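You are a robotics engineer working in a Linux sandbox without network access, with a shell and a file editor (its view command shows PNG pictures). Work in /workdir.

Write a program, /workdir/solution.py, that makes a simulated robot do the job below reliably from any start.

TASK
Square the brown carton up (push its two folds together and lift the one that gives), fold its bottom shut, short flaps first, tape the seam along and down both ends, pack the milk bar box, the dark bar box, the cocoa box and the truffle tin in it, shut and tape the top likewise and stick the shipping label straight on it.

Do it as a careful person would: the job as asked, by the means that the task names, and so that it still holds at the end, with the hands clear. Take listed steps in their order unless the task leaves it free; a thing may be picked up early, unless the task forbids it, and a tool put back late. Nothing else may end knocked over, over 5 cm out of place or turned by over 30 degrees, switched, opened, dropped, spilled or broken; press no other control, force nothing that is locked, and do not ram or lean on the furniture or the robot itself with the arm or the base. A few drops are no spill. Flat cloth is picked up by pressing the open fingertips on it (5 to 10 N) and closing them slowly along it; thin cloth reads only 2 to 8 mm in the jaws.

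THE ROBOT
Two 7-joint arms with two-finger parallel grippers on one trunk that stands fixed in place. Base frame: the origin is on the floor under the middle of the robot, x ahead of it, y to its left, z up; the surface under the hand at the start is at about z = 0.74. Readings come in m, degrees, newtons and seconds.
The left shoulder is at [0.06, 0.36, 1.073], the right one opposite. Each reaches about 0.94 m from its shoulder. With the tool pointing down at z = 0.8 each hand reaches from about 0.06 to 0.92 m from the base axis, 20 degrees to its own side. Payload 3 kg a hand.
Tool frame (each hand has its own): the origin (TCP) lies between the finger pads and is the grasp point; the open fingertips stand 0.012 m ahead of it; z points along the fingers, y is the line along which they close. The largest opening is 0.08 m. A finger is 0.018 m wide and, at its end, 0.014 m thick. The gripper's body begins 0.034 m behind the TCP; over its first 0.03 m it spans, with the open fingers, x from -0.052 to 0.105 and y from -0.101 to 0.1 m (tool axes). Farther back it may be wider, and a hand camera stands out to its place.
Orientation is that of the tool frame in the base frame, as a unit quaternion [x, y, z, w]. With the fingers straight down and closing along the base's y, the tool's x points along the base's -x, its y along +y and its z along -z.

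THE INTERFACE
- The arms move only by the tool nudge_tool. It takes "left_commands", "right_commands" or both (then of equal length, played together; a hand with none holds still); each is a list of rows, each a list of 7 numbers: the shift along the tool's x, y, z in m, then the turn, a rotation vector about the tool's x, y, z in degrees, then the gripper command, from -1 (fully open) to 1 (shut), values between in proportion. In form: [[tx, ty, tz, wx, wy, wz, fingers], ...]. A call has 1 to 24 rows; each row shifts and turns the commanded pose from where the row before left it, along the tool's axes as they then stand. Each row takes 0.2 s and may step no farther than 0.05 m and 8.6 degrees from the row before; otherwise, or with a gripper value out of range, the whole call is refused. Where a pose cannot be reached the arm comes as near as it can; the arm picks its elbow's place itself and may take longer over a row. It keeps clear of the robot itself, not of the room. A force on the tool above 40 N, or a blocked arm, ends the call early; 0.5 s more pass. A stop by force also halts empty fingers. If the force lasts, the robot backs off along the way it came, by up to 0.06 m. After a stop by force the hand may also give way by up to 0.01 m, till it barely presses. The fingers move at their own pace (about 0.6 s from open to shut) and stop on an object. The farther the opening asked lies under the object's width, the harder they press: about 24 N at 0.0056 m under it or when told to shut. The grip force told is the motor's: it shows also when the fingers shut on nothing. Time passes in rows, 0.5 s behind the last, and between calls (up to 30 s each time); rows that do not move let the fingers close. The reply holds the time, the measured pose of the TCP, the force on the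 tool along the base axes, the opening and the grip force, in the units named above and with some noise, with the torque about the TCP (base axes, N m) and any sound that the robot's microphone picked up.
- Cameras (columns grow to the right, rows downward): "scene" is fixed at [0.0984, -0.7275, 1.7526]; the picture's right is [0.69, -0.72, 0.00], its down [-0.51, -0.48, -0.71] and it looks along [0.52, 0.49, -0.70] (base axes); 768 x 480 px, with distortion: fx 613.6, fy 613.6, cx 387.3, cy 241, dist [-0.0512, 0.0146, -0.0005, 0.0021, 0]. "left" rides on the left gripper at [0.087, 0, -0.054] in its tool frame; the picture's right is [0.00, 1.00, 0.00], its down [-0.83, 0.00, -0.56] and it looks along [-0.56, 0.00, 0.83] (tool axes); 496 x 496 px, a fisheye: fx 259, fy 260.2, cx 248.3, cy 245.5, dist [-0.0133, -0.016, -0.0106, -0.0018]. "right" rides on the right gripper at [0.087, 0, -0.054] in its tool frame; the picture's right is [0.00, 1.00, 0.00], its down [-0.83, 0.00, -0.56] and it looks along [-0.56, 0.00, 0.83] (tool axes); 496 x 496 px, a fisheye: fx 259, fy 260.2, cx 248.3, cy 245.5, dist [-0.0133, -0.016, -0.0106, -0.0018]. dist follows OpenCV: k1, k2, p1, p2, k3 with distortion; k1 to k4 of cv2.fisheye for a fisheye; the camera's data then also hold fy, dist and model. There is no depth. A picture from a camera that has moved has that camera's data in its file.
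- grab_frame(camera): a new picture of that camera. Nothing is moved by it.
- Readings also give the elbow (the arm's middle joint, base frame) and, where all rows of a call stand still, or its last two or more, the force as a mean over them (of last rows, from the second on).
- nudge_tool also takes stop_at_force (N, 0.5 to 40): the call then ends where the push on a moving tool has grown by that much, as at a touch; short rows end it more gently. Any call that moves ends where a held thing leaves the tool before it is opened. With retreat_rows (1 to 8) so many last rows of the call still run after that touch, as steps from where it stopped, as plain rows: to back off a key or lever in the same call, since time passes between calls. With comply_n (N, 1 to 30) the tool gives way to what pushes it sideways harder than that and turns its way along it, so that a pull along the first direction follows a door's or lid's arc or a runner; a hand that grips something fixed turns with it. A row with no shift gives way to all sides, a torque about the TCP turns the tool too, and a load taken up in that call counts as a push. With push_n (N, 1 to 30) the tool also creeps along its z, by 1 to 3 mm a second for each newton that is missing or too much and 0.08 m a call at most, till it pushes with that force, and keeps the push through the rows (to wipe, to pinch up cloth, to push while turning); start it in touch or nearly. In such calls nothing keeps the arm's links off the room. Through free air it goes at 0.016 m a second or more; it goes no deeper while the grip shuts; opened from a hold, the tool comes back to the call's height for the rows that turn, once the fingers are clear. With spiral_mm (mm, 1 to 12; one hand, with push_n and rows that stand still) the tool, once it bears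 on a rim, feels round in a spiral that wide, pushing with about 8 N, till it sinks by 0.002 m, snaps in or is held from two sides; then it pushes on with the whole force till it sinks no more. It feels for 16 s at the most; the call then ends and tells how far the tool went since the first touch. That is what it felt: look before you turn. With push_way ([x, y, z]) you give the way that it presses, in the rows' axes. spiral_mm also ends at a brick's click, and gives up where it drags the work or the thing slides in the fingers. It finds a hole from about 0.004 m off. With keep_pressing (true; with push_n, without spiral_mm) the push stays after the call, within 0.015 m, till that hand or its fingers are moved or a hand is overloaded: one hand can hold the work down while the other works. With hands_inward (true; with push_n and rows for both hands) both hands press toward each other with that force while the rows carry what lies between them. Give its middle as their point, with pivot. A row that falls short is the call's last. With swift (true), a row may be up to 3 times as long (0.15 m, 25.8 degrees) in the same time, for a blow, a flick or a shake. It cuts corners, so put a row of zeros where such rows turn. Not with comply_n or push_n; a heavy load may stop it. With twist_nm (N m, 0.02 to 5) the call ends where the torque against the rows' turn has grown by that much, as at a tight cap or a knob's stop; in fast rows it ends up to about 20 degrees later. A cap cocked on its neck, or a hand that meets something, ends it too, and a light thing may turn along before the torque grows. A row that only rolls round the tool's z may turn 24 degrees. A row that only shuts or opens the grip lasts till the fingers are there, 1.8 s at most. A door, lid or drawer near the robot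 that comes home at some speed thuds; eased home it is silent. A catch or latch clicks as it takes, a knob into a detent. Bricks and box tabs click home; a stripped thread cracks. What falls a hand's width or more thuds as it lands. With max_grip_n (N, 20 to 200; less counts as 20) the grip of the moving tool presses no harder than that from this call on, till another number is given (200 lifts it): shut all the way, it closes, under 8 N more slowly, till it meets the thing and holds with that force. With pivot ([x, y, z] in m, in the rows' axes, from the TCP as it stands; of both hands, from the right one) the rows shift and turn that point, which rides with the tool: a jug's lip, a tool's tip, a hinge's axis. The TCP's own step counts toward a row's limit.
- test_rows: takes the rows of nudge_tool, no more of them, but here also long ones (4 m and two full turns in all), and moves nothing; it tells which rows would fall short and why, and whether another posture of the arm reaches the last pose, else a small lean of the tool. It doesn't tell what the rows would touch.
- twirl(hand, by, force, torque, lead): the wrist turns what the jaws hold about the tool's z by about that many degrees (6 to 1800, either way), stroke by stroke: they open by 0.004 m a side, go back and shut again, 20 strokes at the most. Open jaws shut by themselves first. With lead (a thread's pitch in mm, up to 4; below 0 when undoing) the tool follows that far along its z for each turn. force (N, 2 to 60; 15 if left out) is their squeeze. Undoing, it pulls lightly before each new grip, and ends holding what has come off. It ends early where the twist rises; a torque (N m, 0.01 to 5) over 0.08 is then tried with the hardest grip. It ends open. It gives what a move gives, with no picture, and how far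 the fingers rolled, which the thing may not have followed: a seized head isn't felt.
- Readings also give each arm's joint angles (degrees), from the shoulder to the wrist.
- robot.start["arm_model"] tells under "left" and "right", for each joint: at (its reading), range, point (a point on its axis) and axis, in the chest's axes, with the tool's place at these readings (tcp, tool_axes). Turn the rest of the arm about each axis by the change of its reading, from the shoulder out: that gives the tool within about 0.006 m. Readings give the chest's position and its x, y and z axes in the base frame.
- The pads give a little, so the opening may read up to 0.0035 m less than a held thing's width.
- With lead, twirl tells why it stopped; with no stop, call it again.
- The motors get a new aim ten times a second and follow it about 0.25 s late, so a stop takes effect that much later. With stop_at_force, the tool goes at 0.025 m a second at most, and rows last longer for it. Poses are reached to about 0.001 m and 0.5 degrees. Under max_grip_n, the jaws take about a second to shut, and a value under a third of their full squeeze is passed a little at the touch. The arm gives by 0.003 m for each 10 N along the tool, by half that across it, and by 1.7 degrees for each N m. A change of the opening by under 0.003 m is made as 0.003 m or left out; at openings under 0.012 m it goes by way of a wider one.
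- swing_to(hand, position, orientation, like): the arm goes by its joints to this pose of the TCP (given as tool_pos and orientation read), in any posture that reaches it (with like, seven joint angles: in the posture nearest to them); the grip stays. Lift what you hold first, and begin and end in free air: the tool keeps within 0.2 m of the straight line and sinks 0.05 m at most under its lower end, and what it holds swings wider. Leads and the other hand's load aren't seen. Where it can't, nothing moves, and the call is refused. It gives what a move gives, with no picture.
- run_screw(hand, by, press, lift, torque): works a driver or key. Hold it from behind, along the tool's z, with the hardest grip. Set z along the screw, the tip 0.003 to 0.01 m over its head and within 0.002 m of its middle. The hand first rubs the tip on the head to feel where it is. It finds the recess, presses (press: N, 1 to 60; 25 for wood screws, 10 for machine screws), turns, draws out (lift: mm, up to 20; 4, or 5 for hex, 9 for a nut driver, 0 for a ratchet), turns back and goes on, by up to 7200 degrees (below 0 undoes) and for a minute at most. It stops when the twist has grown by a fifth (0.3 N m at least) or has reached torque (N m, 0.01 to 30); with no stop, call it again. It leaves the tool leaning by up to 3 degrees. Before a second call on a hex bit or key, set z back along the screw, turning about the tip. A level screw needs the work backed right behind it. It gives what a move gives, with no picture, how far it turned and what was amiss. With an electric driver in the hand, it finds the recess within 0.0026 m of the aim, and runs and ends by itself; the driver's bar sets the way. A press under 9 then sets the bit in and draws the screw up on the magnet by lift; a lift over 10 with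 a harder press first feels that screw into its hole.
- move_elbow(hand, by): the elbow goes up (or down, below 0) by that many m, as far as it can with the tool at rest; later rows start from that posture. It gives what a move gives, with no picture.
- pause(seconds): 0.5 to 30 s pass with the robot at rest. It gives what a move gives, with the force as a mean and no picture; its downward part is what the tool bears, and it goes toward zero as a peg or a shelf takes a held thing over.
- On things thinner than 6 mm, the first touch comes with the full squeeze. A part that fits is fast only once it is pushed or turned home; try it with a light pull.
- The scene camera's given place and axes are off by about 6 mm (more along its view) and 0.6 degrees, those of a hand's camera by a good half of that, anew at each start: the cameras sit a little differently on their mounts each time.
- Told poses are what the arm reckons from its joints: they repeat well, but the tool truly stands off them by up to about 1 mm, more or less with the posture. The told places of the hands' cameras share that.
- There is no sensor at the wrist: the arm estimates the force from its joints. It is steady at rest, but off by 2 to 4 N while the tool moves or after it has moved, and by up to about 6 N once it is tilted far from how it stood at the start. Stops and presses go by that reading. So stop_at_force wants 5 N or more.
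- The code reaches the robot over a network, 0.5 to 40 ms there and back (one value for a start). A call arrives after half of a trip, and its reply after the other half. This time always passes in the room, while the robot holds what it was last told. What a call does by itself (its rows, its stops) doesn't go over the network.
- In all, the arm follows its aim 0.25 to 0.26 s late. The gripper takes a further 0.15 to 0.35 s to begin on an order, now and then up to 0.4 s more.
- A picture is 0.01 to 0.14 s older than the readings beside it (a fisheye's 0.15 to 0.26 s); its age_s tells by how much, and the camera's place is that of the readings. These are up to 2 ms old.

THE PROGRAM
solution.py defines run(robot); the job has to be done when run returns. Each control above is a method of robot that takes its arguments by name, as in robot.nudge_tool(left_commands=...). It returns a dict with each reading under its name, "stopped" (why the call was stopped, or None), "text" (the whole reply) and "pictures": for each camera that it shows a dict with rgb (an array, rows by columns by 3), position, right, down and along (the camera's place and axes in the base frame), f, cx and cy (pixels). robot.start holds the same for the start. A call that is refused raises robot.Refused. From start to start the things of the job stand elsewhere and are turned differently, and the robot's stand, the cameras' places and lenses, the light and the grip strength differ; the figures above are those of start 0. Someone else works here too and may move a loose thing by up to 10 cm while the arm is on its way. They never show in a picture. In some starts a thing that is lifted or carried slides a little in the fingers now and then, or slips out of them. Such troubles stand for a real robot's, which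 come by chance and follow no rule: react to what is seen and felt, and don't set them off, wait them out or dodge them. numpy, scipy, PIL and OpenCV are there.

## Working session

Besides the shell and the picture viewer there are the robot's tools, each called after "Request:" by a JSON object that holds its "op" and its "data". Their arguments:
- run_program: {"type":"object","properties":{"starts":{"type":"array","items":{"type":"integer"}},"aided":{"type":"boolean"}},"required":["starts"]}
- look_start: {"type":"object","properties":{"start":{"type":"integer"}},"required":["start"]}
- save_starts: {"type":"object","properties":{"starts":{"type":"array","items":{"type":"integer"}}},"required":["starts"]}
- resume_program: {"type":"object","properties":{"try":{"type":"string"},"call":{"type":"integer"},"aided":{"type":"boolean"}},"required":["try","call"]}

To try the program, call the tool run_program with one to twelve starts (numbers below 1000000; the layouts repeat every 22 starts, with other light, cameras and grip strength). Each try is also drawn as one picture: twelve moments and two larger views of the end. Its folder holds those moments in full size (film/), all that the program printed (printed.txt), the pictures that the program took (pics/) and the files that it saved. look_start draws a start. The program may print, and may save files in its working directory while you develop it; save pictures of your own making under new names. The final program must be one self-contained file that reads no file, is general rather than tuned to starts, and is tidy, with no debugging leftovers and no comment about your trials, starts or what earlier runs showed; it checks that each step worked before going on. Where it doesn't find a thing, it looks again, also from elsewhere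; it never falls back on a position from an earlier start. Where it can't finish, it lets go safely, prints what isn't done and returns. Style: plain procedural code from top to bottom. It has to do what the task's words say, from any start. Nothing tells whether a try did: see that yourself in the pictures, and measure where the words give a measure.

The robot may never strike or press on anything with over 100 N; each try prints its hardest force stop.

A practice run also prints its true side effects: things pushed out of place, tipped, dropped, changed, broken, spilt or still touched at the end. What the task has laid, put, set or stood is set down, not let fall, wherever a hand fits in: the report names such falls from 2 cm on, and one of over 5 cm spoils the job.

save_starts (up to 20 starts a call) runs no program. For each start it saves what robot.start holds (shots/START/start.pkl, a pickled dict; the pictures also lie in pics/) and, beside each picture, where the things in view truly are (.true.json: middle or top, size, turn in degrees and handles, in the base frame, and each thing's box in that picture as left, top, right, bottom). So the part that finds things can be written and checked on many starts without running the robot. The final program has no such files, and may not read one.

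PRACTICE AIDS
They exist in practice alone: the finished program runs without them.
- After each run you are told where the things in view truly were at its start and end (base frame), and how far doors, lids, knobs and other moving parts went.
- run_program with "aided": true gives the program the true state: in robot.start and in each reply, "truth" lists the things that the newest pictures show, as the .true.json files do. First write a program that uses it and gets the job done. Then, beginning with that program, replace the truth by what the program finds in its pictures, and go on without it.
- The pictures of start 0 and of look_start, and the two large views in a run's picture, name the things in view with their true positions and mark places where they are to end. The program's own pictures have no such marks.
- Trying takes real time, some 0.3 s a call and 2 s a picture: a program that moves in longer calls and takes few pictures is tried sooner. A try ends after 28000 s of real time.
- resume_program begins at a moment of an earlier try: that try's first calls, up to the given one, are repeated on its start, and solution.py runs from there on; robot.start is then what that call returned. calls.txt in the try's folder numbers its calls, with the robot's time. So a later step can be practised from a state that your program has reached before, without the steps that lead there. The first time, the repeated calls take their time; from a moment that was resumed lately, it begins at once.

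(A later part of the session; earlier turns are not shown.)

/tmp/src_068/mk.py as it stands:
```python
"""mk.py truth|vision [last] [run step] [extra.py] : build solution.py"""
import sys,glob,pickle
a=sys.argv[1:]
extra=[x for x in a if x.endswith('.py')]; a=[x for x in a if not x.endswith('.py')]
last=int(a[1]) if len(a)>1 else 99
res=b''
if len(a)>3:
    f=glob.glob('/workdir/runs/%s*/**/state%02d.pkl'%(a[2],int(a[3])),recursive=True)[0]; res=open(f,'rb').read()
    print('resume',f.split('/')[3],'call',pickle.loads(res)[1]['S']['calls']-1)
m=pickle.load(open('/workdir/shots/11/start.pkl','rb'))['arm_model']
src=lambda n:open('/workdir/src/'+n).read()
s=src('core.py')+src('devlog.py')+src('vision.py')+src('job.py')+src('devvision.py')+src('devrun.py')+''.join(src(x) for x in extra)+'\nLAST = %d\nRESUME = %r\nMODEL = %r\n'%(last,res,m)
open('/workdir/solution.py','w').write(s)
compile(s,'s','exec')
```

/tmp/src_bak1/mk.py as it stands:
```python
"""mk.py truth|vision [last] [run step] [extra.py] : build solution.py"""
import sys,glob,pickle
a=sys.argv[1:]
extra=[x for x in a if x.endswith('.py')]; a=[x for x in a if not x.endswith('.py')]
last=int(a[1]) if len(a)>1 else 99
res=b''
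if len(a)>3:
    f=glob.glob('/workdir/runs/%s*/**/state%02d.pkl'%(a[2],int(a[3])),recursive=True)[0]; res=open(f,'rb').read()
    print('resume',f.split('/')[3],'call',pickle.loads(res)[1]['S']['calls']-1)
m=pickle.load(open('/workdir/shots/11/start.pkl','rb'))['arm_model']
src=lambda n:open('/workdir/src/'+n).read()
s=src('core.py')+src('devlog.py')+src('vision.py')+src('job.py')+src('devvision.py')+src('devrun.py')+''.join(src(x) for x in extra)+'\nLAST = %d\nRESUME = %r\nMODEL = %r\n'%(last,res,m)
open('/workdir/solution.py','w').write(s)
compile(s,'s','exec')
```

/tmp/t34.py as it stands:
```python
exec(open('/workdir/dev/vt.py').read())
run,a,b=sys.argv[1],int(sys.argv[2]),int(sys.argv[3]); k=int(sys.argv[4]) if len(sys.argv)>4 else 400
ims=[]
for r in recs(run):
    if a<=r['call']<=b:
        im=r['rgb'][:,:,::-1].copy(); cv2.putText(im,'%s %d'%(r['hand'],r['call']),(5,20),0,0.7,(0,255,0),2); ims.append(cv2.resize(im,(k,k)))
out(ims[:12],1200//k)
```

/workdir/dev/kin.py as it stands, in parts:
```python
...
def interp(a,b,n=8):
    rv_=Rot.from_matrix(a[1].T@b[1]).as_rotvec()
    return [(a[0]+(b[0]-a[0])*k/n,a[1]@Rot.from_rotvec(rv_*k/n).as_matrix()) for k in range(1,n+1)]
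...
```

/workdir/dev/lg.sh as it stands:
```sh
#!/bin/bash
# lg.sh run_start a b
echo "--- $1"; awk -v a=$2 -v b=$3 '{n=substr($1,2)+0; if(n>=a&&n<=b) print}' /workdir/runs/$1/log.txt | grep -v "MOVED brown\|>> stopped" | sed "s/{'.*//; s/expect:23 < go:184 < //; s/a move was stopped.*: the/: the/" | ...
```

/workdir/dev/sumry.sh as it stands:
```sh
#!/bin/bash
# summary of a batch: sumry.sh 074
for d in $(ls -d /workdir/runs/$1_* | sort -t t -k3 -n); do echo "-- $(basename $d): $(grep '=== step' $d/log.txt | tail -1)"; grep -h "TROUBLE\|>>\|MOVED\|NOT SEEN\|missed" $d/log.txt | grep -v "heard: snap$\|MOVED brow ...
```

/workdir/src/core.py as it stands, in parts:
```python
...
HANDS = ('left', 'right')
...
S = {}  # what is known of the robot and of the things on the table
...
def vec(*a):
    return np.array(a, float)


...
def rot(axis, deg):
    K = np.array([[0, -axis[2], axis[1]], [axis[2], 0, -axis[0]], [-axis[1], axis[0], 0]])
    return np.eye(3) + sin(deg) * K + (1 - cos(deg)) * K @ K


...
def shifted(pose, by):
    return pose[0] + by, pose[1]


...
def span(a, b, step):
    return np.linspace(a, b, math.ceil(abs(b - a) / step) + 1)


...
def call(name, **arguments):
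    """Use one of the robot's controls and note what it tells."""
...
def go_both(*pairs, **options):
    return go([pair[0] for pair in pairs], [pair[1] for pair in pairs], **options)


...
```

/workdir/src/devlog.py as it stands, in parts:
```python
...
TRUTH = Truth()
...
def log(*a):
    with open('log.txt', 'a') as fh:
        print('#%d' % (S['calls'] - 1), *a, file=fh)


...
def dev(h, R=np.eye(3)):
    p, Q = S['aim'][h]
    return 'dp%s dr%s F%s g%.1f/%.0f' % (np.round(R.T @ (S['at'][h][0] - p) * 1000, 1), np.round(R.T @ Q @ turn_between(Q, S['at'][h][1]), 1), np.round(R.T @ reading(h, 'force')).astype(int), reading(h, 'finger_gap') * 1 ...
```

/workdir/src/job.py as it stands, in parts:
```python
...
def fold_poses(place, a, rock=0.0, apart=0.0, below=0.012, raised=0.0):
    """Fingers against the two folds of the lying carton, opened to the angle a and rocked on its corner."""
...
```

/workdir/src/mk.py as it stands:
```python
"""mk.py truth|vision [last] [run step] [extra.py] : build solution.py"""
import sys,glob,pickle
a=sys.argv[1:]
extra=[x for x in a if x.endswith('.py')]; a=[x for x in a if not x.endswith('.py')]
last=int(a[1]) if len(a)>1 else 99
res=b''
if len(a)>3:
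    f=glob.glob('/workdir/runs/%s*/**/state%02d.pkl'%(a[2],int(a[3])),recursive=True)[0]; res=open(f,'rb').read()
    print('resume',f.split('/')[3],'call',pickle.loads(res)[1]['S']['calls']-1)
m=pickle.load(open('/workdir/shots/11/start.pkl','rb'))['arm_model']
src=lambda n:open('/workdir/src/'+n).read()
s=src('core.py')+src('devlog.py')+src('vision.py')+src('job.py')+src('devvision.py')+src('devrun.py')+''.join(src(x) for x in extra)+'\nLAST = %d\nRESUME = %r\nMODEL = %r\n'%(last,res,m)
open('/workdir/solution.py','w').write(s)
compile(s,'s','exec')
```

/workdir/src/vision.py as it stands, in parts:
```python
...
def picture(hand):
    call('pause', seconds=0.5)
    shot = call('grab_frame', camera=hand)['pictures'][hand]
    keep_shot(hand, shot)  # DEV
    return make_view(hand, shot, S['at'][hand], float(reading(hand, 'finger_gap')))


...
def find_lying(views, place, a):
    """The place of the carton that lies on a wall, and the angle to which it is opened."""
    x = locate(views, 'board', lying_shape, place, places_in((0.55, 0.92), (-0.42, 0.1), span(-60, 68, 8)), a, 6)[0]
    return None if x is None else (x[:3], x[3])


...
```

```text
truly, parts that move: brown carton left bottom flap turns from 90 (shut) to 0 (open) degrees: 0 at the start, -0.1 to 122.6 on the way, 89.7 at the end; brown carton front bottom flap turns from 90 (shut) to 0 (open) degrees: 0 at the start, -61.9 to 90.3 on the way, 90 at the end; brown carton back bottom flap turns from 90 (shut) to 0 (open) degrees: 0 at the start, -61.6 to 90.3 on the way, 90 at the end; brown carton left wall turns from 90 (shut) to 0 (open) degrees: 2 at the start, 2 to 133.9 on the way, 88.5 at the end; brown carton back wall turns from 90 (shut) to 0 (open) degrees: 178 at the start, 46.1 to 178 on the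 way, 91.5 at the end; brown carton right bottom flap turns from 90 (shut) to 0 (open) degrees: -0 at the start, -0 to 130.3 on the way, 89.7 at the end; brown carton right wall turns from 90 (shut) to 0 (open) degrees: 2 at the start, 2 to 133.9 on the way, 88.5 at the end; brown carton left top flap turns from 90 (shut) to 0 (open) degrees: 0 at the start, -88.3 to 130.4 on the way, 89.9 at the end
The carton is packed, taped and labelled.

start 11: the program ran to its end; ended at 1123 s after 704 calls; force stops 0; side effects: none; picture: runs/078_start11/film.png
truly, at the start (base frame, m): brown carton middle [0.724, -0.2, 0.742], turned -84.0 degrees; milk bar box middle [0.609, 0.029, 0.758], turned 110.0 degrees; brown carton inside top [0.679, -0.204, 0.818], turned -84.0 degrees; dark bar box middle [0.73, 0.03, 0.758], turned 166.0 degrees; cocoa box middle [0.711, 0.191, 0.758], turned 106.0 degrees; truffle tin middle [0.608, 0.157, 0.758], turned -12.0 degrees; shipping label middle [0.909, 0.049, 0.815], turned -90.0 degrees; brown carton back bottom flap middle [0.65, -0.358, 0.751], turned to 0.0 degrees (shut 90.0, open 0.0); brown carton back wall middle [0.739, -0.349, 0.751], turned to 178.0 degrees (shut 90.0, open 0.0); brown carton front bottom flap middle [0.635, -0.208, 0.742], turned to 0.0 degrees (shut 90.0, open 0.0); brown carton left bottom flap middle [0.636, -0.173, 0.748], turned to 0.0 degrees (shut 90.0, open 0.0); brown carton left wall middle [0.72, -0.165, 0.748], turned to 2.0 degrees (shut 90.0, open 0.0); brown carton back top flap middle [0.827, -0.34, 0.751], turned to 0.0 degrees (shut 90.0, open 0.0); brown carton front top flap middle [0.812, -0.191, 0.742], turned to 0.0 degrees (shut 90.0, open 0.0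); brown carton left top flap middle [0.805, -0.156, 0.748], turned to 0.0 degrees (shut 90.0, open 0.0); red tape gun middle [0.819, -0.595, 0.769], turned -14.0 degrees
truly, at the end (base frame, m): brown carton middle [0.663, -0.273, 0.792], turned 161.0 degrees; shipping label middle [0.699, -0.164, 0.845], turned -109.0 degrees; brown carton front top flap middle [0.675, -0.237, 0.843], turned to 90.2 degrees (shut 90.0, open 0.0); brown carton right top flap middle [0.616, -0.175, 0.839], turned to 89.9 degrees (shut 90.0, open 0.0); brown carton back top flap middle [0.695, -0.163, 0.843], turned to 90.2 degrees (shut 90.0, open 0.0); brown carton left top flap middle [0.754, -0.225, 0.839], turned to 89.9 degrees (shut 90.0, open 0.0); brown carton right wall middle [0.58, -0.163, 0.792], turned to 87.9 degrees (shut 90.0, open 0.0); brown carton back wall middle [0.708, -0.127, 0.792], turned to 92.1 degrees (shut 90.0, open 0.0); brown carton left wall middle [0.791, -0.236, 0.792], turned to 87.9 degrees (shut 90.0, open 0.0)
truly, parts that move: brown carton back bottom flap turns from 90 (shut) to 0 (open) degrees: 0 at the start, -61.4 to 90.3 on the way, 90 at the end; brown carton back wall turns from 90 (shut) to 0 (open) degrees: 178 at the start, 45.4 to 178 on the way, 92.1 at the end; brown carton front bottom flap turns from 90 (shut) to 0 (open) degrees: 0 at the start, -61.9 to 90.3 on the way, 90 at the end; brown carton left bottom flap turns from 90 (shut) to 0 (open) degrees: 0 at the start, 0 to 123.4 on the way, 89.7 at the end; brown carton left wall turns from 90 (shut) to 0 (open) degrees: 2 at the start, 2 to 134.6 on the way, 87.9 at the end; brown carton back top flap turns from 90 (shut) to 0 (open) degrees: 0 at the start, -61.4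 to 90.3 on the way, 90.2 at the end; brown carton front top flap turns from 90 (shut) to 0 (open) degrees: 0 at the start, -80.1 to 90.3 on the way, 90.2 at the end; brown carton left top flap turns from 90 (shut) to 0 (open) degrees: 0 at the start, -89.4 to 130.3 on the way, 89.9 at the end
tape_seam: a move was stopped: stopped in row 10 (right hand): the held thing left the tool; the commanded pose is now the measured one
pack: a move was stopped: stopped in row 4 (left hand): the held thing left the tool; the commanded pose is now the measured one
pack: a move was stopped: stopped in row 5 (left hand): the held thing left the tool; the commanded pose is now the measured one
The carton is packed, taped and labelled.

start 12: the program ran to its end; ended at 1029 s after 619 calls; force stops 0; side effects: none; picture: runs/078_start12/film.png
truly, at the start (base frame, m): brown carton middle [0.732, -0.157, 0.742], turned -94.0 degrees; milk bar box middle [0.641, 0.049, 0.758], turned 100.0 degrees; brown carton inside top [0.687, -0.154, 0.818], turned -94.0 degrees; dark bar box middle [0.76, 0.071, 0.758], turned 165.0 degrees; cocoa box middle [0.837, 0.226, 0.758], turned -38.0 degrees; truffle tin middle [0.71, 0.228, 0.758], turned -72.0 degrees; shipping label middle [0.88, 0.1, 0.815], turned -90.0 degrees; brown carton left bottom flap middle [0.65, -0.116, 0.748], turned to 0.0 degrees (shut 90.0, open 0.0); brown carton front bottom flap middle [0.643, -0.15, 0.742], turned to 0.0 degrees (shut 90.0, open 0.0); brown carton back bottom flap middle [0.632, -0.3, 0.751], turned to 0.0 degrees (shut 90.0, open 0.0); brown carton left wall middle [0.734, -0.122, 0.748], turned to 2.0 degrees (shut 90.0, open 0.0); brown carton right bottom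 flap middle [0.634, -0.335, 0.744], turned to -0.0 degrees (shut 90.0, open 0.0); brown carton back wall middle [0.721, -0.306, 0.751], turned to 178.0 degrees (shut 90.0, open 0.0); brown carton right wall middle [0.718, -0.342, 0.744], turned to 2.0 degrees (shut 90.0, open 0.0); brown carton left top flap middle [0.819, -0.128, 0.748], turned to 0.0 degrees (shut 90.0, open 0.0); brown carton front top flap middle [0.82, -0.164, 0.742], turned to 0.0 degrees (shut 90.0, open 0.0)
truly, at the end (base frame, m): brown carton middle [0.667, -0.273, 0.792], turned 162.0 degrees; shipping label middle [0.695, -0.165, 0.845], turned -109.0 degrees; brown carton front top flap middle [0.679, -0.237, 0.843], turned to 90.2 degrees (shut 90.0, open 0.0); brown carton right top flap middle [0.619, -0.175, 0.839], turned to 89.9 degrees (shut 90.0, open 0.0); brown carton back top flap middle [0.697, -0.161, 0.843], turned to 90.2 degrees (shut 90.0, open 0.0); brown carton left top flap middle [0.758, -0.224, 0.839], turned to 89.9 degrees (shut 90.0, open 0.0); brown carton right wall middle [0.582, -0.164, 0.792], turned to 87.5 degrees (shut 90.0, open 0.0); brown carton back wall middle [0.709, -0.125, 0.792], turned to 92.5 degrees (shut 90.0, open 0.0); brown carton left wall middle [0.794, -0.234, 0.792], turned to 87.5 degrees (shut 90.0, open 0.0)
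truly, parts that move: brown carton left bottom flap turns from 90 (shut) to 0 (open) degrees: 0 at the start, 0 to 122.8 on the way, 89.7 at the end; brown carton front bottom flap turns from 90 (shut) to 0 (open) degrees: 0 at the start, -61.9 to 90.3 on the way, 90 at the end; brown carton back bottom flap turns from 90 (shut) to 0 (open) degrees: 0 at the start, -62.3 to 90.3 on the way, 90 at the end; brown carton left wall turns from 90 (shut) to 0 (open) degrees: 2 at the start, 2 to 133.9 on the way, 87.5 at the end; brown carton right bottom flap turns from 90 (shut) to 0 (open) degrees: -0 at the start, -0 to 129.5 on the way, 89.7 at the end; brown carton back wall turns from 90 (shut) to 0 (open) degrees: 178 at the start, 46.1 to 178 on the way, 92.5 at the end; brown carton right wall turns from 90 (shut) to 0 (open) degrees: 2 at the start, 2 to 133.9 on the way, 87.5 at the end; brown carton left top flap turns from 90 (shut) to 0 (open) degrees: 0 at the start, -88 to 128.3 on the way, 89.9 at the end
The carton is packed, taped and labelled.

start 13: the program ran to its end; ended at 1137 s after 686 calls; force stops 0; side effects: none; picture: runs/078_start13/film.png
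truly, at the start (base frame, m): milk bar box middle [0.666, 0.006, 0.758], turned -111.0 degrees; brown carton inside top [0.675, -0.177, 0.818], turned -106.0 degrees; dark bar box middle [0.763, 0.044, 0.758], turned 103.0 degrees; cocoa box middle [0.75, 0.247, 0.758], turned 126.0 degrees; truffle tin middle [0.639, 0.156, 0.758], turned 87.0 degrees; shipping label middle [0.875, 0.068, 0.815], turned -121.0 degrees; brown carton back bottom flap middle [0.591, -0.309, 0.751], turned to 0.0 degrees (shut 90.0, open 0.0); brown carton front bottom flap middle [0.633, -0.165, 0.742], turned to 0.0 degrees (shut 90.0, open 0.0); brown carton left bottom flap middle [0.646, -0.132, 0.748], turned to 0.0 degrees (shut 90.0, open 0.0); brown carton right bottom flap middle [0.585, -0.344, 0.744], turned to -0.0 degrees (shut 90.0, open 0.0); brown carton back wall middle [0.676, -0.334, 0.751], turned to 178.0 degrees (shut 90.0, open 0.0); brown carton left wall middle [0.728, -0.156, 0.748], turned to 2.0 degrees (shut 90.0, open 0.0); brown carton right wall middle [0.666, -0.368, 0.744], turned to 2.0 degrees (shut 90.0, open 0.0); brown carton back top flap middle [0.761, -0.359, 0.751], turned to 0.0 degrees (shut 90.0, open 0.0); brown carton front top flap middle [0.803, -0.215, 0.742], turned to 0.0 degrees (shut 90.0, open 0.0); brown carton left top flap middle [0.809, -0.18, 0.748], turned to 0.0 degrees (shut 90.0, open 0.0)
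truly, at the end (base frame, m): brown carton middle [0.666, -0.271, 0.792], turned 161.0 degrees; shipping label middle [0.701, -0.166, 0.845], turned -109.0 degrees; brown carton front top flap middle [0.679, -0.235, 0.843], turned to 90.2 degrees (shut 90.0, open 0.0); brown carton right top flap middle [0.619, -0.172, 0.839], turned to 89.9 degrees (shut 90.0, open 0.0); brown carton back top flap middle [0.697, -0.16, 0.843], turned to 90.2 degrees (shut 90.0, open 0.0); brown carton left top flap middle [0.757, -0.222, 0.839], turned to 89.9 degrees (shut 90.0, open 0.0); brown carton right wall middle [0.582, -0.161, 0.792], turned to 87.5 degrees (shut 90.0, open 0.0); brown carton back wall middle [0.71, -0.124, 0.792], turned to 92.5 degrees (shut 90.0, open 0.0); brown carton left wall middle [0.794, -0.233, 0.792], turned to 87.5 degrees (shut 90.0, open 0.0)
truly, parts that move: brown carton back bottom flap turns from 90 (shut) to 0 (open) degrees: 0 at the start, -61.2 to 90.3 on the way, 90 at the end; brown carton front bottom flap turns from 90 (shut) to 0 (open) degrees: 0 at the start, -61.3 to 90.3 on the way, 90 at the end; brown carton left bottom flap turns from 90 (shut) to 0 (open) degrees: 0 at the start, 0 to 123 on the way, 89.7 at the end; brown carton right bottom flap turns from 90 (shut) to 0 (open) degrees: -0 at the start, -0 to 130 on the way, 89.7 at the end; brown carton back wall turns from 90 (shut) to 0 (open) degrees: 178 at the start, 45.4 to 178 on the way, 92.5 at the end; brown carton left wall turns from 90 (shut) to 0 (open) degrees: 2 at the start, 2 to 134.6 on the way, 87.5 at the end; brown carton right wall turns from 90 (shut) to 0 (open) degrees: 2 at the start, 2 to 134.6 on the way, 87.5 at the end; brown carton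 back top flap turns from 90 (shut) to 0 (open) degrees: 0 at the start, -61.2 to 90.3 on the way, 90.2 at the end
make_room: a move was stopped: stopped in row 2 (left hand): the held thing left the tool; the commanded pose is now the measured one
The carton is packed, taped and labelled.

start 14: the program ran to its end; ended at 1053 s after 623 calls; force stops 0; side effects: none; picture: runs/078_start14/film.png
truly, at the start (base frame, m): brown carton middle [0.672, -0.282, 0.742], turned -57.0 degrees; milk bar box middle [0.676, -0.032, 0.758], turned -86.0 degrees; brown carton inside top [0.634, -0.307, 0.818], turned -57.0 degrees; dark bar box middle [0.762, 0.002, 0.758], turned 98.0 degrees; cocoa box middle [0.817, 0.198, 0.758], turned 51.0 degrees; truffle tin middle [0.679, 0.141, 0.758], turned -85.0 degrees; shipping label middle [0.863, 0.006, 0.815], turned -106.0 degrees; brown carton left bottom flap middle [0.581, -0.3, 0.748], turned to 0.0 degrees (shut 90.0, open 0.0); brown carton front bottom flap middle [0.597, -0.331, 0.742], turned to 0.0 degrees (shut 90.0, open 0.0); brown carton left wall middle [0.652, -0.253, 0.748], turned to 2.0 degrees (shut 90.0, open 0.0); brown carton left top flap middle [0.723, -0.206, 0.748], turned to 0.0 degrees (shut 90.0, open 0.0); brown carton back bottom flap middle [0.68, -0.456, 0.751], turned to 0.0 degrees (shut 90.0, open 0.0); brown carton front top flap middle [0.746, -0.233, 0.742], turned to 0.0 degrees (shut 90.0, open 0.0); label feeder middle [0.888, -0.002, 0.777], turned -106.0 degrees; brown carton back wall middle [0.754, -0.407, 0.751], turned to 178.0 degrees (shut 90.0, open 0.0)
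truly, at the end (base frame, m): brown carton middle [0.664, -0.272, 0.792], turned 162.0 degrees; shipping label middle [0.691, -0.163, 0.845], turned -108.0 degrees; brown carton front top flap middle [0.676, -0.235, 0.843], turned to 90.2 degrees (shut 90.0, open 0.0); brown carton right top flap middle [0.615, -0.173, 0.839], turned to 89.9 degrees (shut 90.0, open 0.0); brown carton back top flap middle [0.694, -0.16, 0.843], turned to 90.2 degrees (shut 90.0, open 0.0); brown carton left top flap middle [0.754, -0.222, 0.839], turned to 89.9 degrees (shut 90.0, open 0.0); brown carton right wall middle [0.579, -0.163, 0.792], turned to 87.5 degrees (shut 90.0, open 0.0); brown carton back wall middle [0.706, -0.124, 0.792], turned to 92.5 degrees (shut 90.0, open 0.0); brown carton left wall middle [0.791, -0.233, 0.792], turned to 87.5 degrees (shut 90.0, open 0.0)
truly, parts that move: brown carton left bottom flap turns from 90 (shut) to 0 (open) degrees: 0 at the start, 0 to 123.4 on the way, 89.7 at the end; brown carton front bottom flap turns from 90 (shut) to 0 (open) degrees: 0 at the start, -61.6 to 90.3 on the way, 90 at the end; brown carton left wall turns from 90 (shut) to 0 (open) degrees: 2 at the start, 2 to 134.4 on the way, 87.5 at the end; brown carton left top flap turns from 90 (shut) to 0 (open) degrees: 0 at the start, -87.6 to 132.8 on the way, 89.9 at the end; brown carton back bottom flap turns from 90 (shut) to 0 (open) degrees: 0 at the start, -61.7 to 90.3 on the way, 90 at the end; brown carton front top flap turns from 90 (shut) to 0 (open) degrees: 0 at the start, -79.9 to 90.3 on the way, 90.2 at the end; brown carton back wall turns from 90 (shut) to 0 (open) degrees: 178 at the start, 45.6 to 178 on the way, 92.5 at the end;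 brown carton back top flap turns from 90 (shut) to 0 (open) degrees: 0 at the start, -61.5 to 90.3 on the way, 90.2 at the end
The carton is packed, taped and labelled.

start 15: the program ran to its end; ended at 920 s after 564 calls; force stops 0; side effects: none; picture: runs/078_start15/film.png
truly, at the start (base frame, m): brown carton middle [0.733, -0.249, 0.742], turned -105.0 degrees; milk bar box middle [0.612, -0.054, 0.758], turned 168.0 degrees; brown carton inside top [0.69, -0.237, 0.818], turned -105.0 degrees; dark bar box middle [0.629, 0.101, 0.758], turned 88.0 degrees; cocoa box middle [0.759, 0.147, 0.758], turned 29.0 degrees; truffle tin middle [0.753, 0.037, 0.758], turned 132.0 degrees; shipping label middle [0.858, -0.004, 0.815], turned -89.0 degrees; brown carton back bottom flap middle [0.608, -0.37, 0.751], turned to 0.0 degrees (shut 90.0, open 0.0); brown carton right bottom flap middle [0.602, -0.404, 0.744], turned to -0.0 degrees (shut 90.0, open 0.0); brown carton front bottom flap middle [0.647, -0.225, 0.742], turned to 0.0 degrees (shut 90.0, open 0.0); brown carton left bottom flap middle [0.66, -0.192, 0.748], turned to 0.0 degrees (shut 90.0, open 0.0); brown carton back wall middle [0.693, -0.393, 0.751], turned to 178.0 degrees (shut 90.0, open 0.0); brown carton left wall middle [0.742, -0.215, 0.748], turned to 2.0 degrees (shut 90.0, open 0.0); brown carton back top flap middle [0.779, -0.417, 0.751], turned to 0.0 degrees (shut 90.0, open 0.0); brown carton front top flap middle [0.819, -0.272, 0.742], turned to 0.0 degrees (shut 90.0, open 0.0); brown carton left top flap middle [0.824, -0.237, 0.748], turned to 0.0 degrees (shut 90.0, open 0.0)
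truly, at the end (base frame, m): brown carton middle [0.665, -0.273, 0.792], turned 161.0 degrees; milk bar box middle [0.735, -0.232, 0.765], turned -111.0 degrees; cocoa box middle [0.683, -0.213, 0.761], turned -108.0 degrees; truffle tin middle [0.683, -0.207, 0.798], turned 75.0 degrees; shipping label middle [0.858, -0.004, 0.815], turned -89.0 degrees; red tape gun middle [0.824, -0.588, 0.769], turned -5.0 degrees; brown carton left wall middle [0.793, -0.236, 0.792], turned to 87.5 degrees (shut 90.0, open 0.0); brown carton left top flap middle [0.757, -0.225, 0.839], turned to 90.0 degrees (shut 90.0, open 0.0); brown carton front top flap middle [0.678, -0.237, 0.843], turned to 90.2 degrees (shut 90.0, open 0.0); carton leaflet middle [1.092, -0.267, 0.873], turned -92.0 degrees; brown carton back top flap middle [0.698, -0.162, 0.843], turned to 90.3 degrees (shut 90.0, open 0.0)
truly, parts that move: brown carton back bottom flap turns from 90 (shut) to 0 (open) degrees: 0 at the start, -62.5 to 90.3 on the way, 90 at the end; brown carton right bottom flap turns from 90 (shut) to 0 (open) degrees: -0 at the start, -0 to 130.5 on the way, 89.7 at the end; brown carton front bottom flap turns from 90 (shut) to 0 (open) degrees: 0 at the start, -61.6 to 90.3 on the way, 90 at the end; brown carton left bottom flap turns from 90 (shut) to 0 (open) degrees: 0 at the start, 0 to 123.6 on the way, 89.7 at the end; brown carton back wall turns from 90 (shut) to 0 (open) degrees: 178 at the start, 45.2 to 178 on the way, 92.5 at the end; brown carton left wall turns from 90 (shut) to 0 (open) degrees: 2 at the start, 2 to 134.8 on the way, 87.5 at the end; brown carton back top flap turns from 90 (shut) to 0 (open) degrees: 0 at the start, -61.9 to 90.3 on the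 way, 90.3 at the end; brown carton front top flap turns from 90 (shut) to 0 (open) degrees: 0 at the start, -80.1 to 90.3 on the way, 90.2 at the end
tape_seam: a move was stopped: stopped in row 18 (right hand): the held thing left the tool; the commanded pose is now the measured one
Stopped, since a move was stopped: stopped in row 2 (right hand): the held thing left the tool; the commanded pose is now the measured one. Not done: taping the top, sticking the label on.

start 16: the program ran to its end; ended at 1047 s after 632 calls; force stops 0; side effects: none; picture: runs/078_start16/film.png
truly, at the start (base frame, m): brown carton middle [0.667, -0.185, 0.742], turned -88.0 degrees; milk bar box middle [0.634, 0.059, 0.758], turned 135.0 degrees; brown carton inside top [0.623, -0.187, 0.818], turned -88.0 degrees; dark bar box middle [0.764, 0.0, 0.758], turned -165.0 degrees; cocoa box middle [0.858, 0.211, 0.758], turned -155.0 degrees; truffle tin middle [0.712, 0.261, 0.758], turned 69.0 degrees; shipping label middle [0.904, 0.036, 0.815], turned -104.0 degrees; chocolate fence middle [0.67, 0.78, 0.762], turned -90.0 degrees; chocolate fence middle [0.62, 0.87, 0.762], turned -90.0 degrees; upper tree half middle [0.72, 0.78, 0.794], turned -90.0 degrees; small slotted board middle [0.67, 0.83, 0.746], turned -90.0 degrees; chocolate fence middle [0.67, 0.87, 0.762], turned -90.0 degrees; brown carton left bottom flap middle [0.581, -0.153, 0.748], turned to 0.0 degrees (shut 90.0, open 0.0); brown carton front bottom flap middle [0.579, -0.189, 0.742], turned to 0.0 degrees (shut 90.0, open 0.0); lower tree half middle [0.72, 0.87, 0.787], turned -90.0 degrees; brown carton back bottom flap middle [0.585, -0.338, 0.751], turned to 0.0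 degrees (shut 90.0, open 0.0)
truly, at the end (base frame, m): brown carton middle [0.666, -0.272, 0.792], turned 161.0 degrees; shipping label middle [0.7, -0.165, 0.845], turned -110.0 degrees; brown carton front top flap middle [0.678, -0.236, 0.843], turned to 90.2 degrees (shut 90.0, open 0.0); brown carton right top flap middle [0.619, -0.173, 0.839], turned to 89.9 degrees (shut 90.0, open 0.0); brown carton back top flap middle [0.698, -0.161, 0.843], turned to 90.2 degrees (shut 90.0, open 0.0); brown carton left top flap middle [0.757, -0.224, 0.839], turned to 89.9 degrees (shut 90.0, open 0.0); brown carton right wall middle [0.582, -0.161, 0.792], turned to 87.5 degrees (shut 90.0, open 0.0); brown carton back wall middle [0.71, -0.125, 0.792], turned to 92.5 degrees (shut 90.0, open 0.0); brown carton left wall middle [0.794, -0.235, 0.792], turned to 87.5 degrees (shut 90.0, open 0.0)
truly, parts that move: brown carton left bottom flap turns from 90 (shut) to 0 (open) degrees: 0 at the start, 0 to 123.1 on the way, 89.7 at the end; brown carton front bottom flap turns from 90 (shut) to 0 (open) degrees: 0 at the start, -60.8 to 90.3 on the way, 90 at the end; brown carton back bottom flap turns from 90 (shut) to 0 (open) degrees: 0 at the start, -60.9 to 90.3 on the way, 90 at the end; brown carton left wall turns from 90 (shut) to 0 (open) degrees: 2 at the start, 2 to 134.9 on the way, 87.5 at the end; brown carton right bottom flap turns from 90 (shut) to 0 (open) degrees: -0 at the start, -0 to 129.8 on the way, 89.7 at the end; brown carton back wall turns from 90 (shut) to 0 (open) degrees: 178 at the start, 45.1 to 178 on the way, 92.5 at the end; brown carton right wall turns from 90 (shut) to 0 (open) degrees: 2 at the start, 2 to 134.9 on the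 way, 87.5 at the end; brown carton right top flap turns from 90 (shut) to 0 (open) degrees: -0 at the start, -89.4 to 125.4 on the way, 89.9 at the end
tape_seam: a move was stopped: stopped in row 3 (right hand): the held thing left the tool; the commanded pose is now the measured one
The carton is packed, taped and labelled.
```

```bash
cd /workdir; dev/sumry.sh 078 170 5 | sed 's/go_one:194 < //; s/ < attempt.*: the held/ held/'
```

```text
-- 078_start2: #489 === step 16 taping the top t=816
#314 MOVED milk bar box [0.671, 0.136, 0.758] 91.0 [0.643, 0.188, 0.758] 91.0
#315 MOVED milk bar box [0.643, 0.188, 0.758] 91.0 [0.628, 0.214, 0.758] 91.0
#317 milk  NOT SEEN q0.42
#317 missed milk bar box dp[ 0.6 -0.3 -0.3] dr[ 0.  -0.1 -0.2] F[-1 -1  1] g68.0/0
#501 TROUBLE expect:23 < go:184 < carry_gun:1182 < run_tape:1242 < tape_seam:1294 held
-- 078_start4: #513 === step 11 packing the cocoa box t=837
#214 TROUBLE expect:23 < go:184 < carry_gun:1182 < run_tape:1242 < tape_seam:1294 held 
#297 TROUBLE expect:23 < go:184 < carry_gun:1182 < lay_gun:1186 < tape_seam:1295 held 
#316 MOVED red tape gun [0.795, -0.512, 0.769] -77.0 [0.738, -0.574, 0.769] -77.0
#525 >> heard: thud
#525 TROUBLE expect:23 < go:184 < travel:226 < stow:1590 < pack:1623 held thing left th
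-- 078_start5: #685 === step 18 end t=1131
#34 MOVED dark bar box [0.715, -0.069, 0.758] 175.0 [0.754, -0.022, 0.758] 175.0
#35 MOVED dark bar box [0.754, -0.022, 0.758] 175.0 [0.775, 0.003, 0.758] 174.0
#320 TROUBLE expect:23 < go:184 < rise:744 < take_good:1527 < pack:1621 held thing left the tool; the
#435 >> heard: thud
#435 TROUBLE expect:23 < go:184 < travel:226 < stow:1590 < pack:1623 held thing left th
-- 078_start7: #772 === step 18 end t=1299
#213 TROUBLE erect:937 < attempt:1739 the carton does not come to stand
#308 TROUBLE expect:23 < go:184 < carry_gun:1182 < run_tape:1242 < tape_seam:1294 held 
-- 078_start9: #685 === step 18 end t=1095
#328 MOVED milk bar box [0.669, 0.102, 0.758] -146.0 [0.656, 0.043, 0.758] -142.0
#329 MOVED milk bar box [0.656, 0.043, 0.758] -142.0 [0.648, 0.011, 0.758] -142.0
#331 missed milk bar box dp[ 0.3  0.1 -0.4] dr[ 0.2 -0.2 -0.1] F[1 0 1] g67.9/0
#335 TROUBLE expect:23 < pack:1620 < attempt:1739 the milk bar box lies where it cannot be taken
#349 TROUBLE expect:23 < pack:1620 < attempt:1739 the milk bar box lies where it cannot be taken
-- 078_start10: #635 === step 18 end t=1067
-- 078_start11: #704 === step 18 end t=1123
#210 TROUBLE expect:23 < go:184 < carry_gun:1182 < run_tape:1242 < tape_seam:1294 held
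#229 MOVED red tape gun [0.75, -0.51, 0.769] -31.0 [0.745, -0.573, 0.769] -31.0
#375 TROUBLE expect:23 < go:184 < rise:744 < take_good:1527 < pack:1621 held thing left the tool; the
#459 TROUBLE expect:23 < go:184 < rise:744 < take_good:1527 < pack:1621 held thing left the tool; the
-- 078_start12: #619 === step 18 end t=1029
-- 078_start13: #686 === step 18 end t=1136
#52 MOVED dark bar box [0.763, 0.044, 0.758] 103.0 [0.754, 0.088, 0.758] 103.0
#64 TROUBLE expect:23 < go:184 < rise:744 < take_good:1527 < move_good:1542 < <genexpr>:1569 < make_room:1569 < attempt:1739 a move was stopped: stopped in row 2 (left ha
-- 078_start14: #623 === step 18 end t=1053
#68 MOVED dark bar box [0.763, 0.002, 0.758] 98.0 [0.772, 0.06, 0.758] 98.0
-- 078_start15: #490 === step 16 taping the top t=799
#562 TROUBLE expect:23 < go:184 < carry_gun:1182 < lay_gun:1186 < tape_seam:1295 held 
-- 078_start16: #632 === step 18 end t=1047
#139 >> left hand out of reach, approached as far as the arm can: row 12 (row 12: the arm would meet the other arm; short by 0.004 m and 0.0 degrees)
#180 TROUBLE expect:23 < go:184 < take_gun:1169 < tape_seam:1292 held thing left the to
```

```bash
cd /workdir; dev/lg.sh 078_start2 489 530; grep -A1 TROUBLE runs/078_start2/log.txt | head -2 | cut -c1-100 >/dev/null; dev/lg.sh 078_start15 545 570; dev/lg.sh 078_start7 20 230 150; dev/lg.sh 078_start9 320 420 150; python3 /tmp/t34.py 078_start2 500 545
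```

```text
--- 078_start2
#489 box (0.684 -0.198 -19) e(-2.3 0.6 0.0) q0.91 a93 [84 80 49 45] true a87 [89, 89, 51, 46]
#489 === step 16 taping the top t=816
#493 gun (0.823 -0.629 -0) e(-0.5 0.2 0.8) q0.97 face 1
#497 gun hover [ 1.7 -0.8 -0.2] q0.96
#499 gun grip dp[ 0.1  0.2 -0.2] dr[ 0.1 -0.1  0.3] F[0 0 2] g21.9/37
#501 TROUBLE go_one:194 < carry_gun:1182 < run_tape:1242 < tape_seam:1294 < attempt:1739 : the held thing left the tool; the commanded pose is now the measured one
#501 dp[0.2 0.  0.3] dr[ 0.1  0.1 -0.3] F[1 0 0] g80.0/0 [ 18  10  24 104  -4  59  -1] dp[0. 0. 0.] dr[0. 0. 0.] F[ 0 -1  2] g0.0/27 [-42  39  26  91  42  62  33]
#502 KB=90 KT=51 FB=90 FT=46 LB=90 LT=89 LW=87 RT=89 
#512 box (0.684 -0.198 -19) e(-2.1 0.5 0.1) q0.84 a93 [84 79 49 46] true a87 [89, 89, 51, 46]
#516 gun NOT SEEN q0.62
#519 gun NOT SEEN q0.62
#522 gun NOT SEEN q0.62
#525 gun NOT SEEN q0.62
#528 gun NOT SEEN q0.62
--- 078_start15
#550 gun off [-0.   1.4  0.8] [ 0.2 -0.3  0.7] g21.8
#556 >> heard: snap
#556 cut 50.0 heard: snap 6 6 6 4 4 4 4 4 4 4 6* 6 6 6 - 6 6 6
#562 TROUBLE go_one:194 < carry_gun:1182 < lay_gun:1186 < tape_seam:1295 < attempt:1739 : the held thing left the tool; the commanded pose is now the measured one
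#562 dp[-0.3 -0.4 -0.1] dr[ 0.2 -0.  -0.2] F[ 1  3 -2] g60.5/0 [-47 -24  39 137  17  63 -19] dp[0. 0. 0.] dr[0. 0. 0.] F[ 1 -1 -2] g0.0/26 [ -7  53 -12  82  22  29 -22]
#563 KB=90 KT=90 FB=90 FT=90 LB=90 LT=90 LW=88 
--- 078_start7
#25 mount left [-1.4  1.3  1.9 -0.  -0.1  0. ] 2 0
#25 lying (0.661 -0.053 -4) e(0.2 -0.8 0.5) q0.83 a3
#25 gun (0.782 -0.487 22) e(0.8 0.0 0.2) q0.88 face 1
#25 dark  (0.644 0.291 138) e(0.4 0.6 -0.2) q0.51
#25 mount right [ 0.7 -0.2 -3.6  0.3  0.2 -0.1] 2 2
#25 mount left [-1.5  0.8  1.5 -0.2  0.2  0.3] 2 5
#25 label (0.891 0.073 6) e(0.3 0.1 -0.1) q1.00
#29 gun (0.780 -0.487 22) e(-1.0 -0.3 0.2) q0.93 face 1
#29 === step 1 making room t=38
#33 move truffle tin [ 0.905  0.219 13.184] -> None
#33 astray ['truffle tin']
#37 gun (0.780 -0.487 22) e(-1.0 -0.2 0.2) q0.95 face 1
#41 gun hover [ 2.4 -0.8 -0.4] q0.98
#43 gun grip dp[ 1.9 -1.   0.9] dr[ 0.1 -0.1  0.2] F[0 2 1] g21.9/42
#53 gun (0.779 -0.630 0) e(-1.8 -0.1 0.3) q0.96 face 1
#61 lying (0.660 -0.052 -4) e(-0.3 0.6 -0.0) q0.99 a3
#61 === step 2 opening the carton t=104
#67 drag dp[0.5 0.9 3.1] dr[ 0.2 -0.2 -0.2] F[0 3 5] g80.1/0 0.0098
#75 lying (0.645 -0.206 9) e(-0.2 -0.1 -0.0) q0.96 a2
#82 lying (0.646 -0.205 9) e(0.2 0.8 0.1) q0.72 a2
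#99 lying (0.660 -0.199 27) e(0.7 -1.4 0.0) q0.96 a8
#105 drag dp[0.7 0.2 3. ] dr[0.2 0.  0. ] F[3 0 5] g79.7/0 0.0098
#113 lying (0.649 -0.208 13) e(0.3 -0.8 -0.4) q0.97 a6
#120 lying (0.650 -0.208 13) e(0.7 -0.8 -0.3) q0.89 a5
#137 lying (0.661 -0.198 27) e(1.3 -1.2 -0.2) q0.98 a9
#143 drag dp[0.5 1.1 2.7] dr[-0.2 -0.   0.1] F[4 1 5] g79.7/0 0.0098
#151 lying (0.647 -0.206 14) e(0.6 -0.6 -0.2) q0.96 a7
#158 lying (0.648 -0.206 14) e(1.0 0.0 -0.0) q0.87 a6
#175 lying (0.636 -0.179 14) e(0.6 -1.0 -0.4) q0.98 a6
#181 drag dp[0.8 2.  2.8] dr[ 0.2  0.  -0.1] F[1 3 6] g80.1/0 0.0099
#189 lying (0.651 -0.207 12) e(-0.4 -0.9 0.0) q0.96 a6
#196 lying (0.651 -0.208 12) e(0.2 -1.3 0.1) q0.75 a6
#213 lying (0.675 -0.223 30) e(-0.9 0.3 -0.4) q0.97 a39
#213 TROUBLE erect:937 < attempt:1739 the carton does not come to stand
#213 dp[-0.6 -0.2 -0.5] dr[-0.1  0.1 -0.3] F[0 2 0] g80.1/0 [28 16 17 94 -5 61  2] dp[0.1 0.  0. ] dr[0. 0. 0.] F[ 0 -2  0] g80.1/0 [-11 -15   4 131  
#214 KB=0 KT=0 FB=0 FT=0 LB=0 LT=0 LW=38 RB=-0 
#223 lying (0.675 -0.223 30) e(-0.8 0.5 -0.3) q0.95 a39
#226 swing right [ 0.546 -0.364  1.054] [ -3 -17  -6 155 123  47 -56] [-35 -19  24 156 125  55 -51]
--- 078_start9
#323 box (0.643 -0.169 -37) e(-0.7 0.6 -0.0) q0.94 a92 [-45 -43 -28 -39] true a87 [-44, -44, -30, -40]
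#323 === step 9 packing the milk bar box t=540
#328 MOVED milk bar box [0.669, 0.102, 0.758] -146.0 [0.656, 0.043, 0.758] -142.0
#329 MOVED milk bar box [0.656, 0.043, 0.758] -142.0 [0.648, 0.011, 0.758] -142.0
#331 missed milk bar box dp[ 0.3  0.1 -0.4] dr[ 0.2 -0.2 -0.1] F[1 0 1] g67.9/0
#335 move milk bar box [ 0.647  0.012 37.434] -> None
#335 TROUBLE expect:23 < pack:1620 < attempt:1739 the milk bar box lies where it cannot be taken
#335 dp[ 0.  -0.2  0.1] dr[0.  0.  0.1] F[ 1 -1  0] g67.9/0 [-1 23 26 92 -5 77 26] dp[0.2 0.6 0.7] dr[-0.1 -0.2  0.1] F[-1  0  2] g80.0/0 [ -2 -24   6
#336 KB=90 KT=-30 FB=90 FT=-40 LT=-44 LW=87 RB=90 RT=-44 
#345 box (0.643 -0.169 -37) e(-0.7 0.5 -0.1) q0.93 a93 [-45 -43 -28 -40] true a87 [-44, -44, -30, -40]
#349 move milk bar box [ 0.647  0.012 37.436] -> None
#349 TROUBLE expect:23 < pack:1620 < attempt:1739 the milk bar box lies where it cannot be taken
#349 dp[ 0.3  1.1 -0.5] dr[0.  0.1 0.1] F[0 0 0] g80.0/0 [-1 23 27 92 -5 77 26] dp[0.1 0.4 0.1] dr[ 0.1 -0.1  0. ] F[-1  0  1] g80.0/0 [ -2 -23   5 14
#350 KB=90 KT=-30 FT=-40 LT=-44 LW=87 RB=90 RT=-44 
#359 box (0.643 -0.169 -37) e(-0.9 0.7 -0.0) q0.91 a93 [-45 -43 -28 -39] true a87 [-44, -44, -30, -40]
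#363 move milk bar box [ 0.647  0.012 37.338] -> None
#363 TROUBLE expect:23 < pack:1620 < attempt:1739 the milk bar box lies where it cannot be taken
#363 dp[0. 0. 0.] dr[0.  0.1 0.1] F[-1  0  0] g80.0/0 [ 0 22 25 92 -4 77 25] dp[0.  0.3 0. ] dr[0. 0. 0.] F[-1  1  2] g80.0/0 [ -1 -23   4 140   8  57
#364 KB=90 KT=-30 FT=-40 LT=-44 LW=87 RB=90 RT=-44 
#373 box (0.643 -0.169 -37) e(-0.6 0.5 -0.1) q0.94 a93 [-45 -43 -28 -40] true a87 [-44, -44, -30, -40]
#377 move milk bar box [ 0.647  0.012 37.265] -> [0.652 0.06  7.265]
#410 placed milk bar box True 1.3 dp[ 1.  -1.3  2.2] dr[-0.2 -0.3  0.2] F[-2  2  2] g51.9/22 [0.678, -0.219, 0.784] 23
#410 held off [-1.8  0.4  0.4] tilt 22 true 23
#415 inside milk bar box ['0.167', '0.000', '0.018', '0.000'] [0.682, -0.218, 0.765] 0
```

View /workdir/pics/m.png

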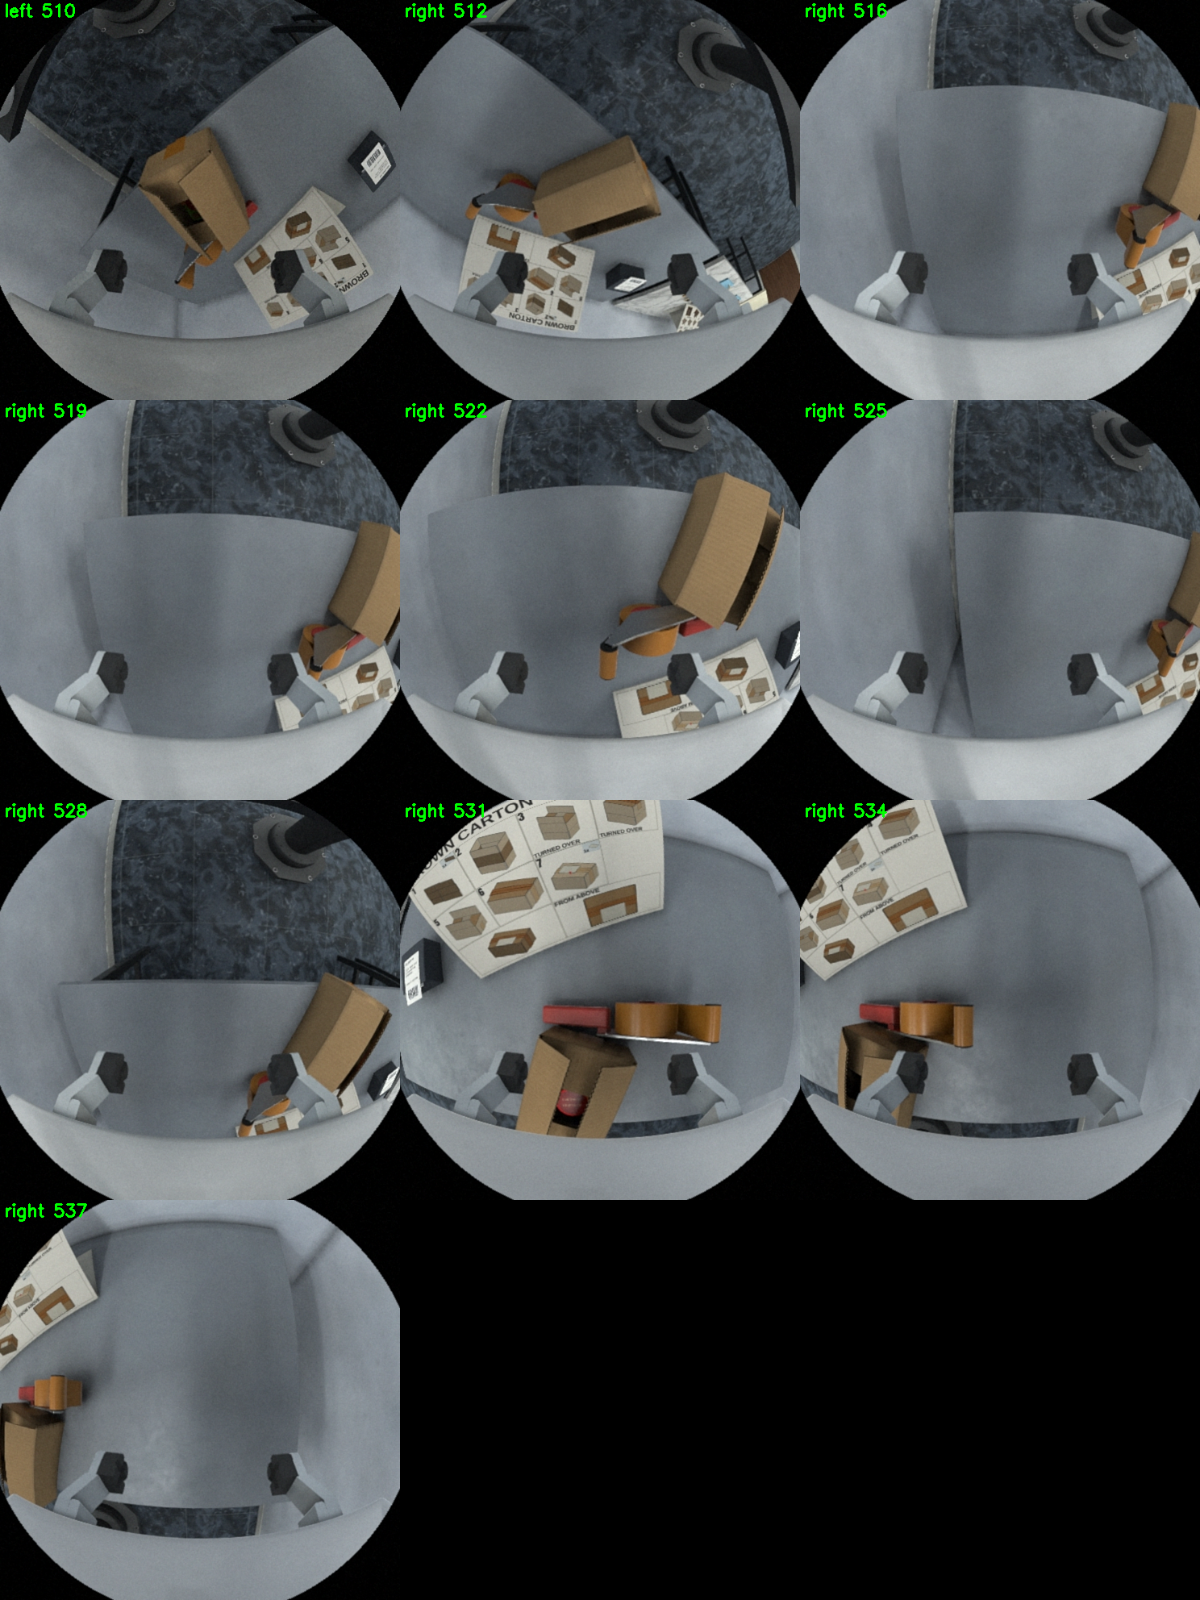

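```bash
cd /workdir; cat > src/x6.py <<'E'


def erect():
    flat = vec(0.645, -0.206, 9.0)
    flat = find_lying([picture(hand) for hand in HANDS], flat, 2)[0]
    S['aim'] = dict(S['at'])
    F = rot(Z, flat[2])
    def lg(tag):
        call('grab_frame', camera='scene')
        log(tag, 'L', dev('left', F)[:-7], 'R', dev('right', F)[:-7], 'LW', TRUTH['brown carton left wall']['now'], 'tilt', TRUTH['brown carton']['tilt'], TRUTH['brown carton']['centre'])

    def popping(a):
        left, right = fold_poses(flat, a, apart=-np.interp(a, [8, 26], [0.0165, 0.002]), below=0.007)
        return shifted(left, -0.0007 * Z), right

    def low(apart):
        left, right = fold_poses(flat, 0, apart=apart)
        return shifted(left, -0.0007 * Z), shifted(right, 0.001 * Z)
    go_both(fold_poses(flat, 0, apart=0.012, raised=0.01), step=0.01)
    go_both(low(0.012), low(0), step=0.003); lg('low')
    go_both(popping(2), step=0.002); lg('pop')
    for a in span(2, 26, 2.2)[1:]:
        go_both(popping(a - 1.1), popping(a)); lg('a%.0f' % a)
E
python3 src/mk.py vision 3 078_start7 2 x6.py; sed -n 78,92p runs/078_start7/calls.txt
```

```text
resume 078_start7 call 61
78 132.0 s nudge_tool
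79 133.0 s pause
80 133.0 s grab_frame
81 134.1 s pause
82 134.1 s grab_frame
83 135.7 s nudge_tool
84 137.8 s nudge_tool
85 140.2 s nudge_tool
86 145.3 s nudge_tool
87 150.6 s nudge_tool
88 151.4 s nudge_tool
89 156.7 s nudge_tool
90 157.8 s nudge_tool
91 158.6 s nudge_tool
92 159.9 s nudge_tool
```

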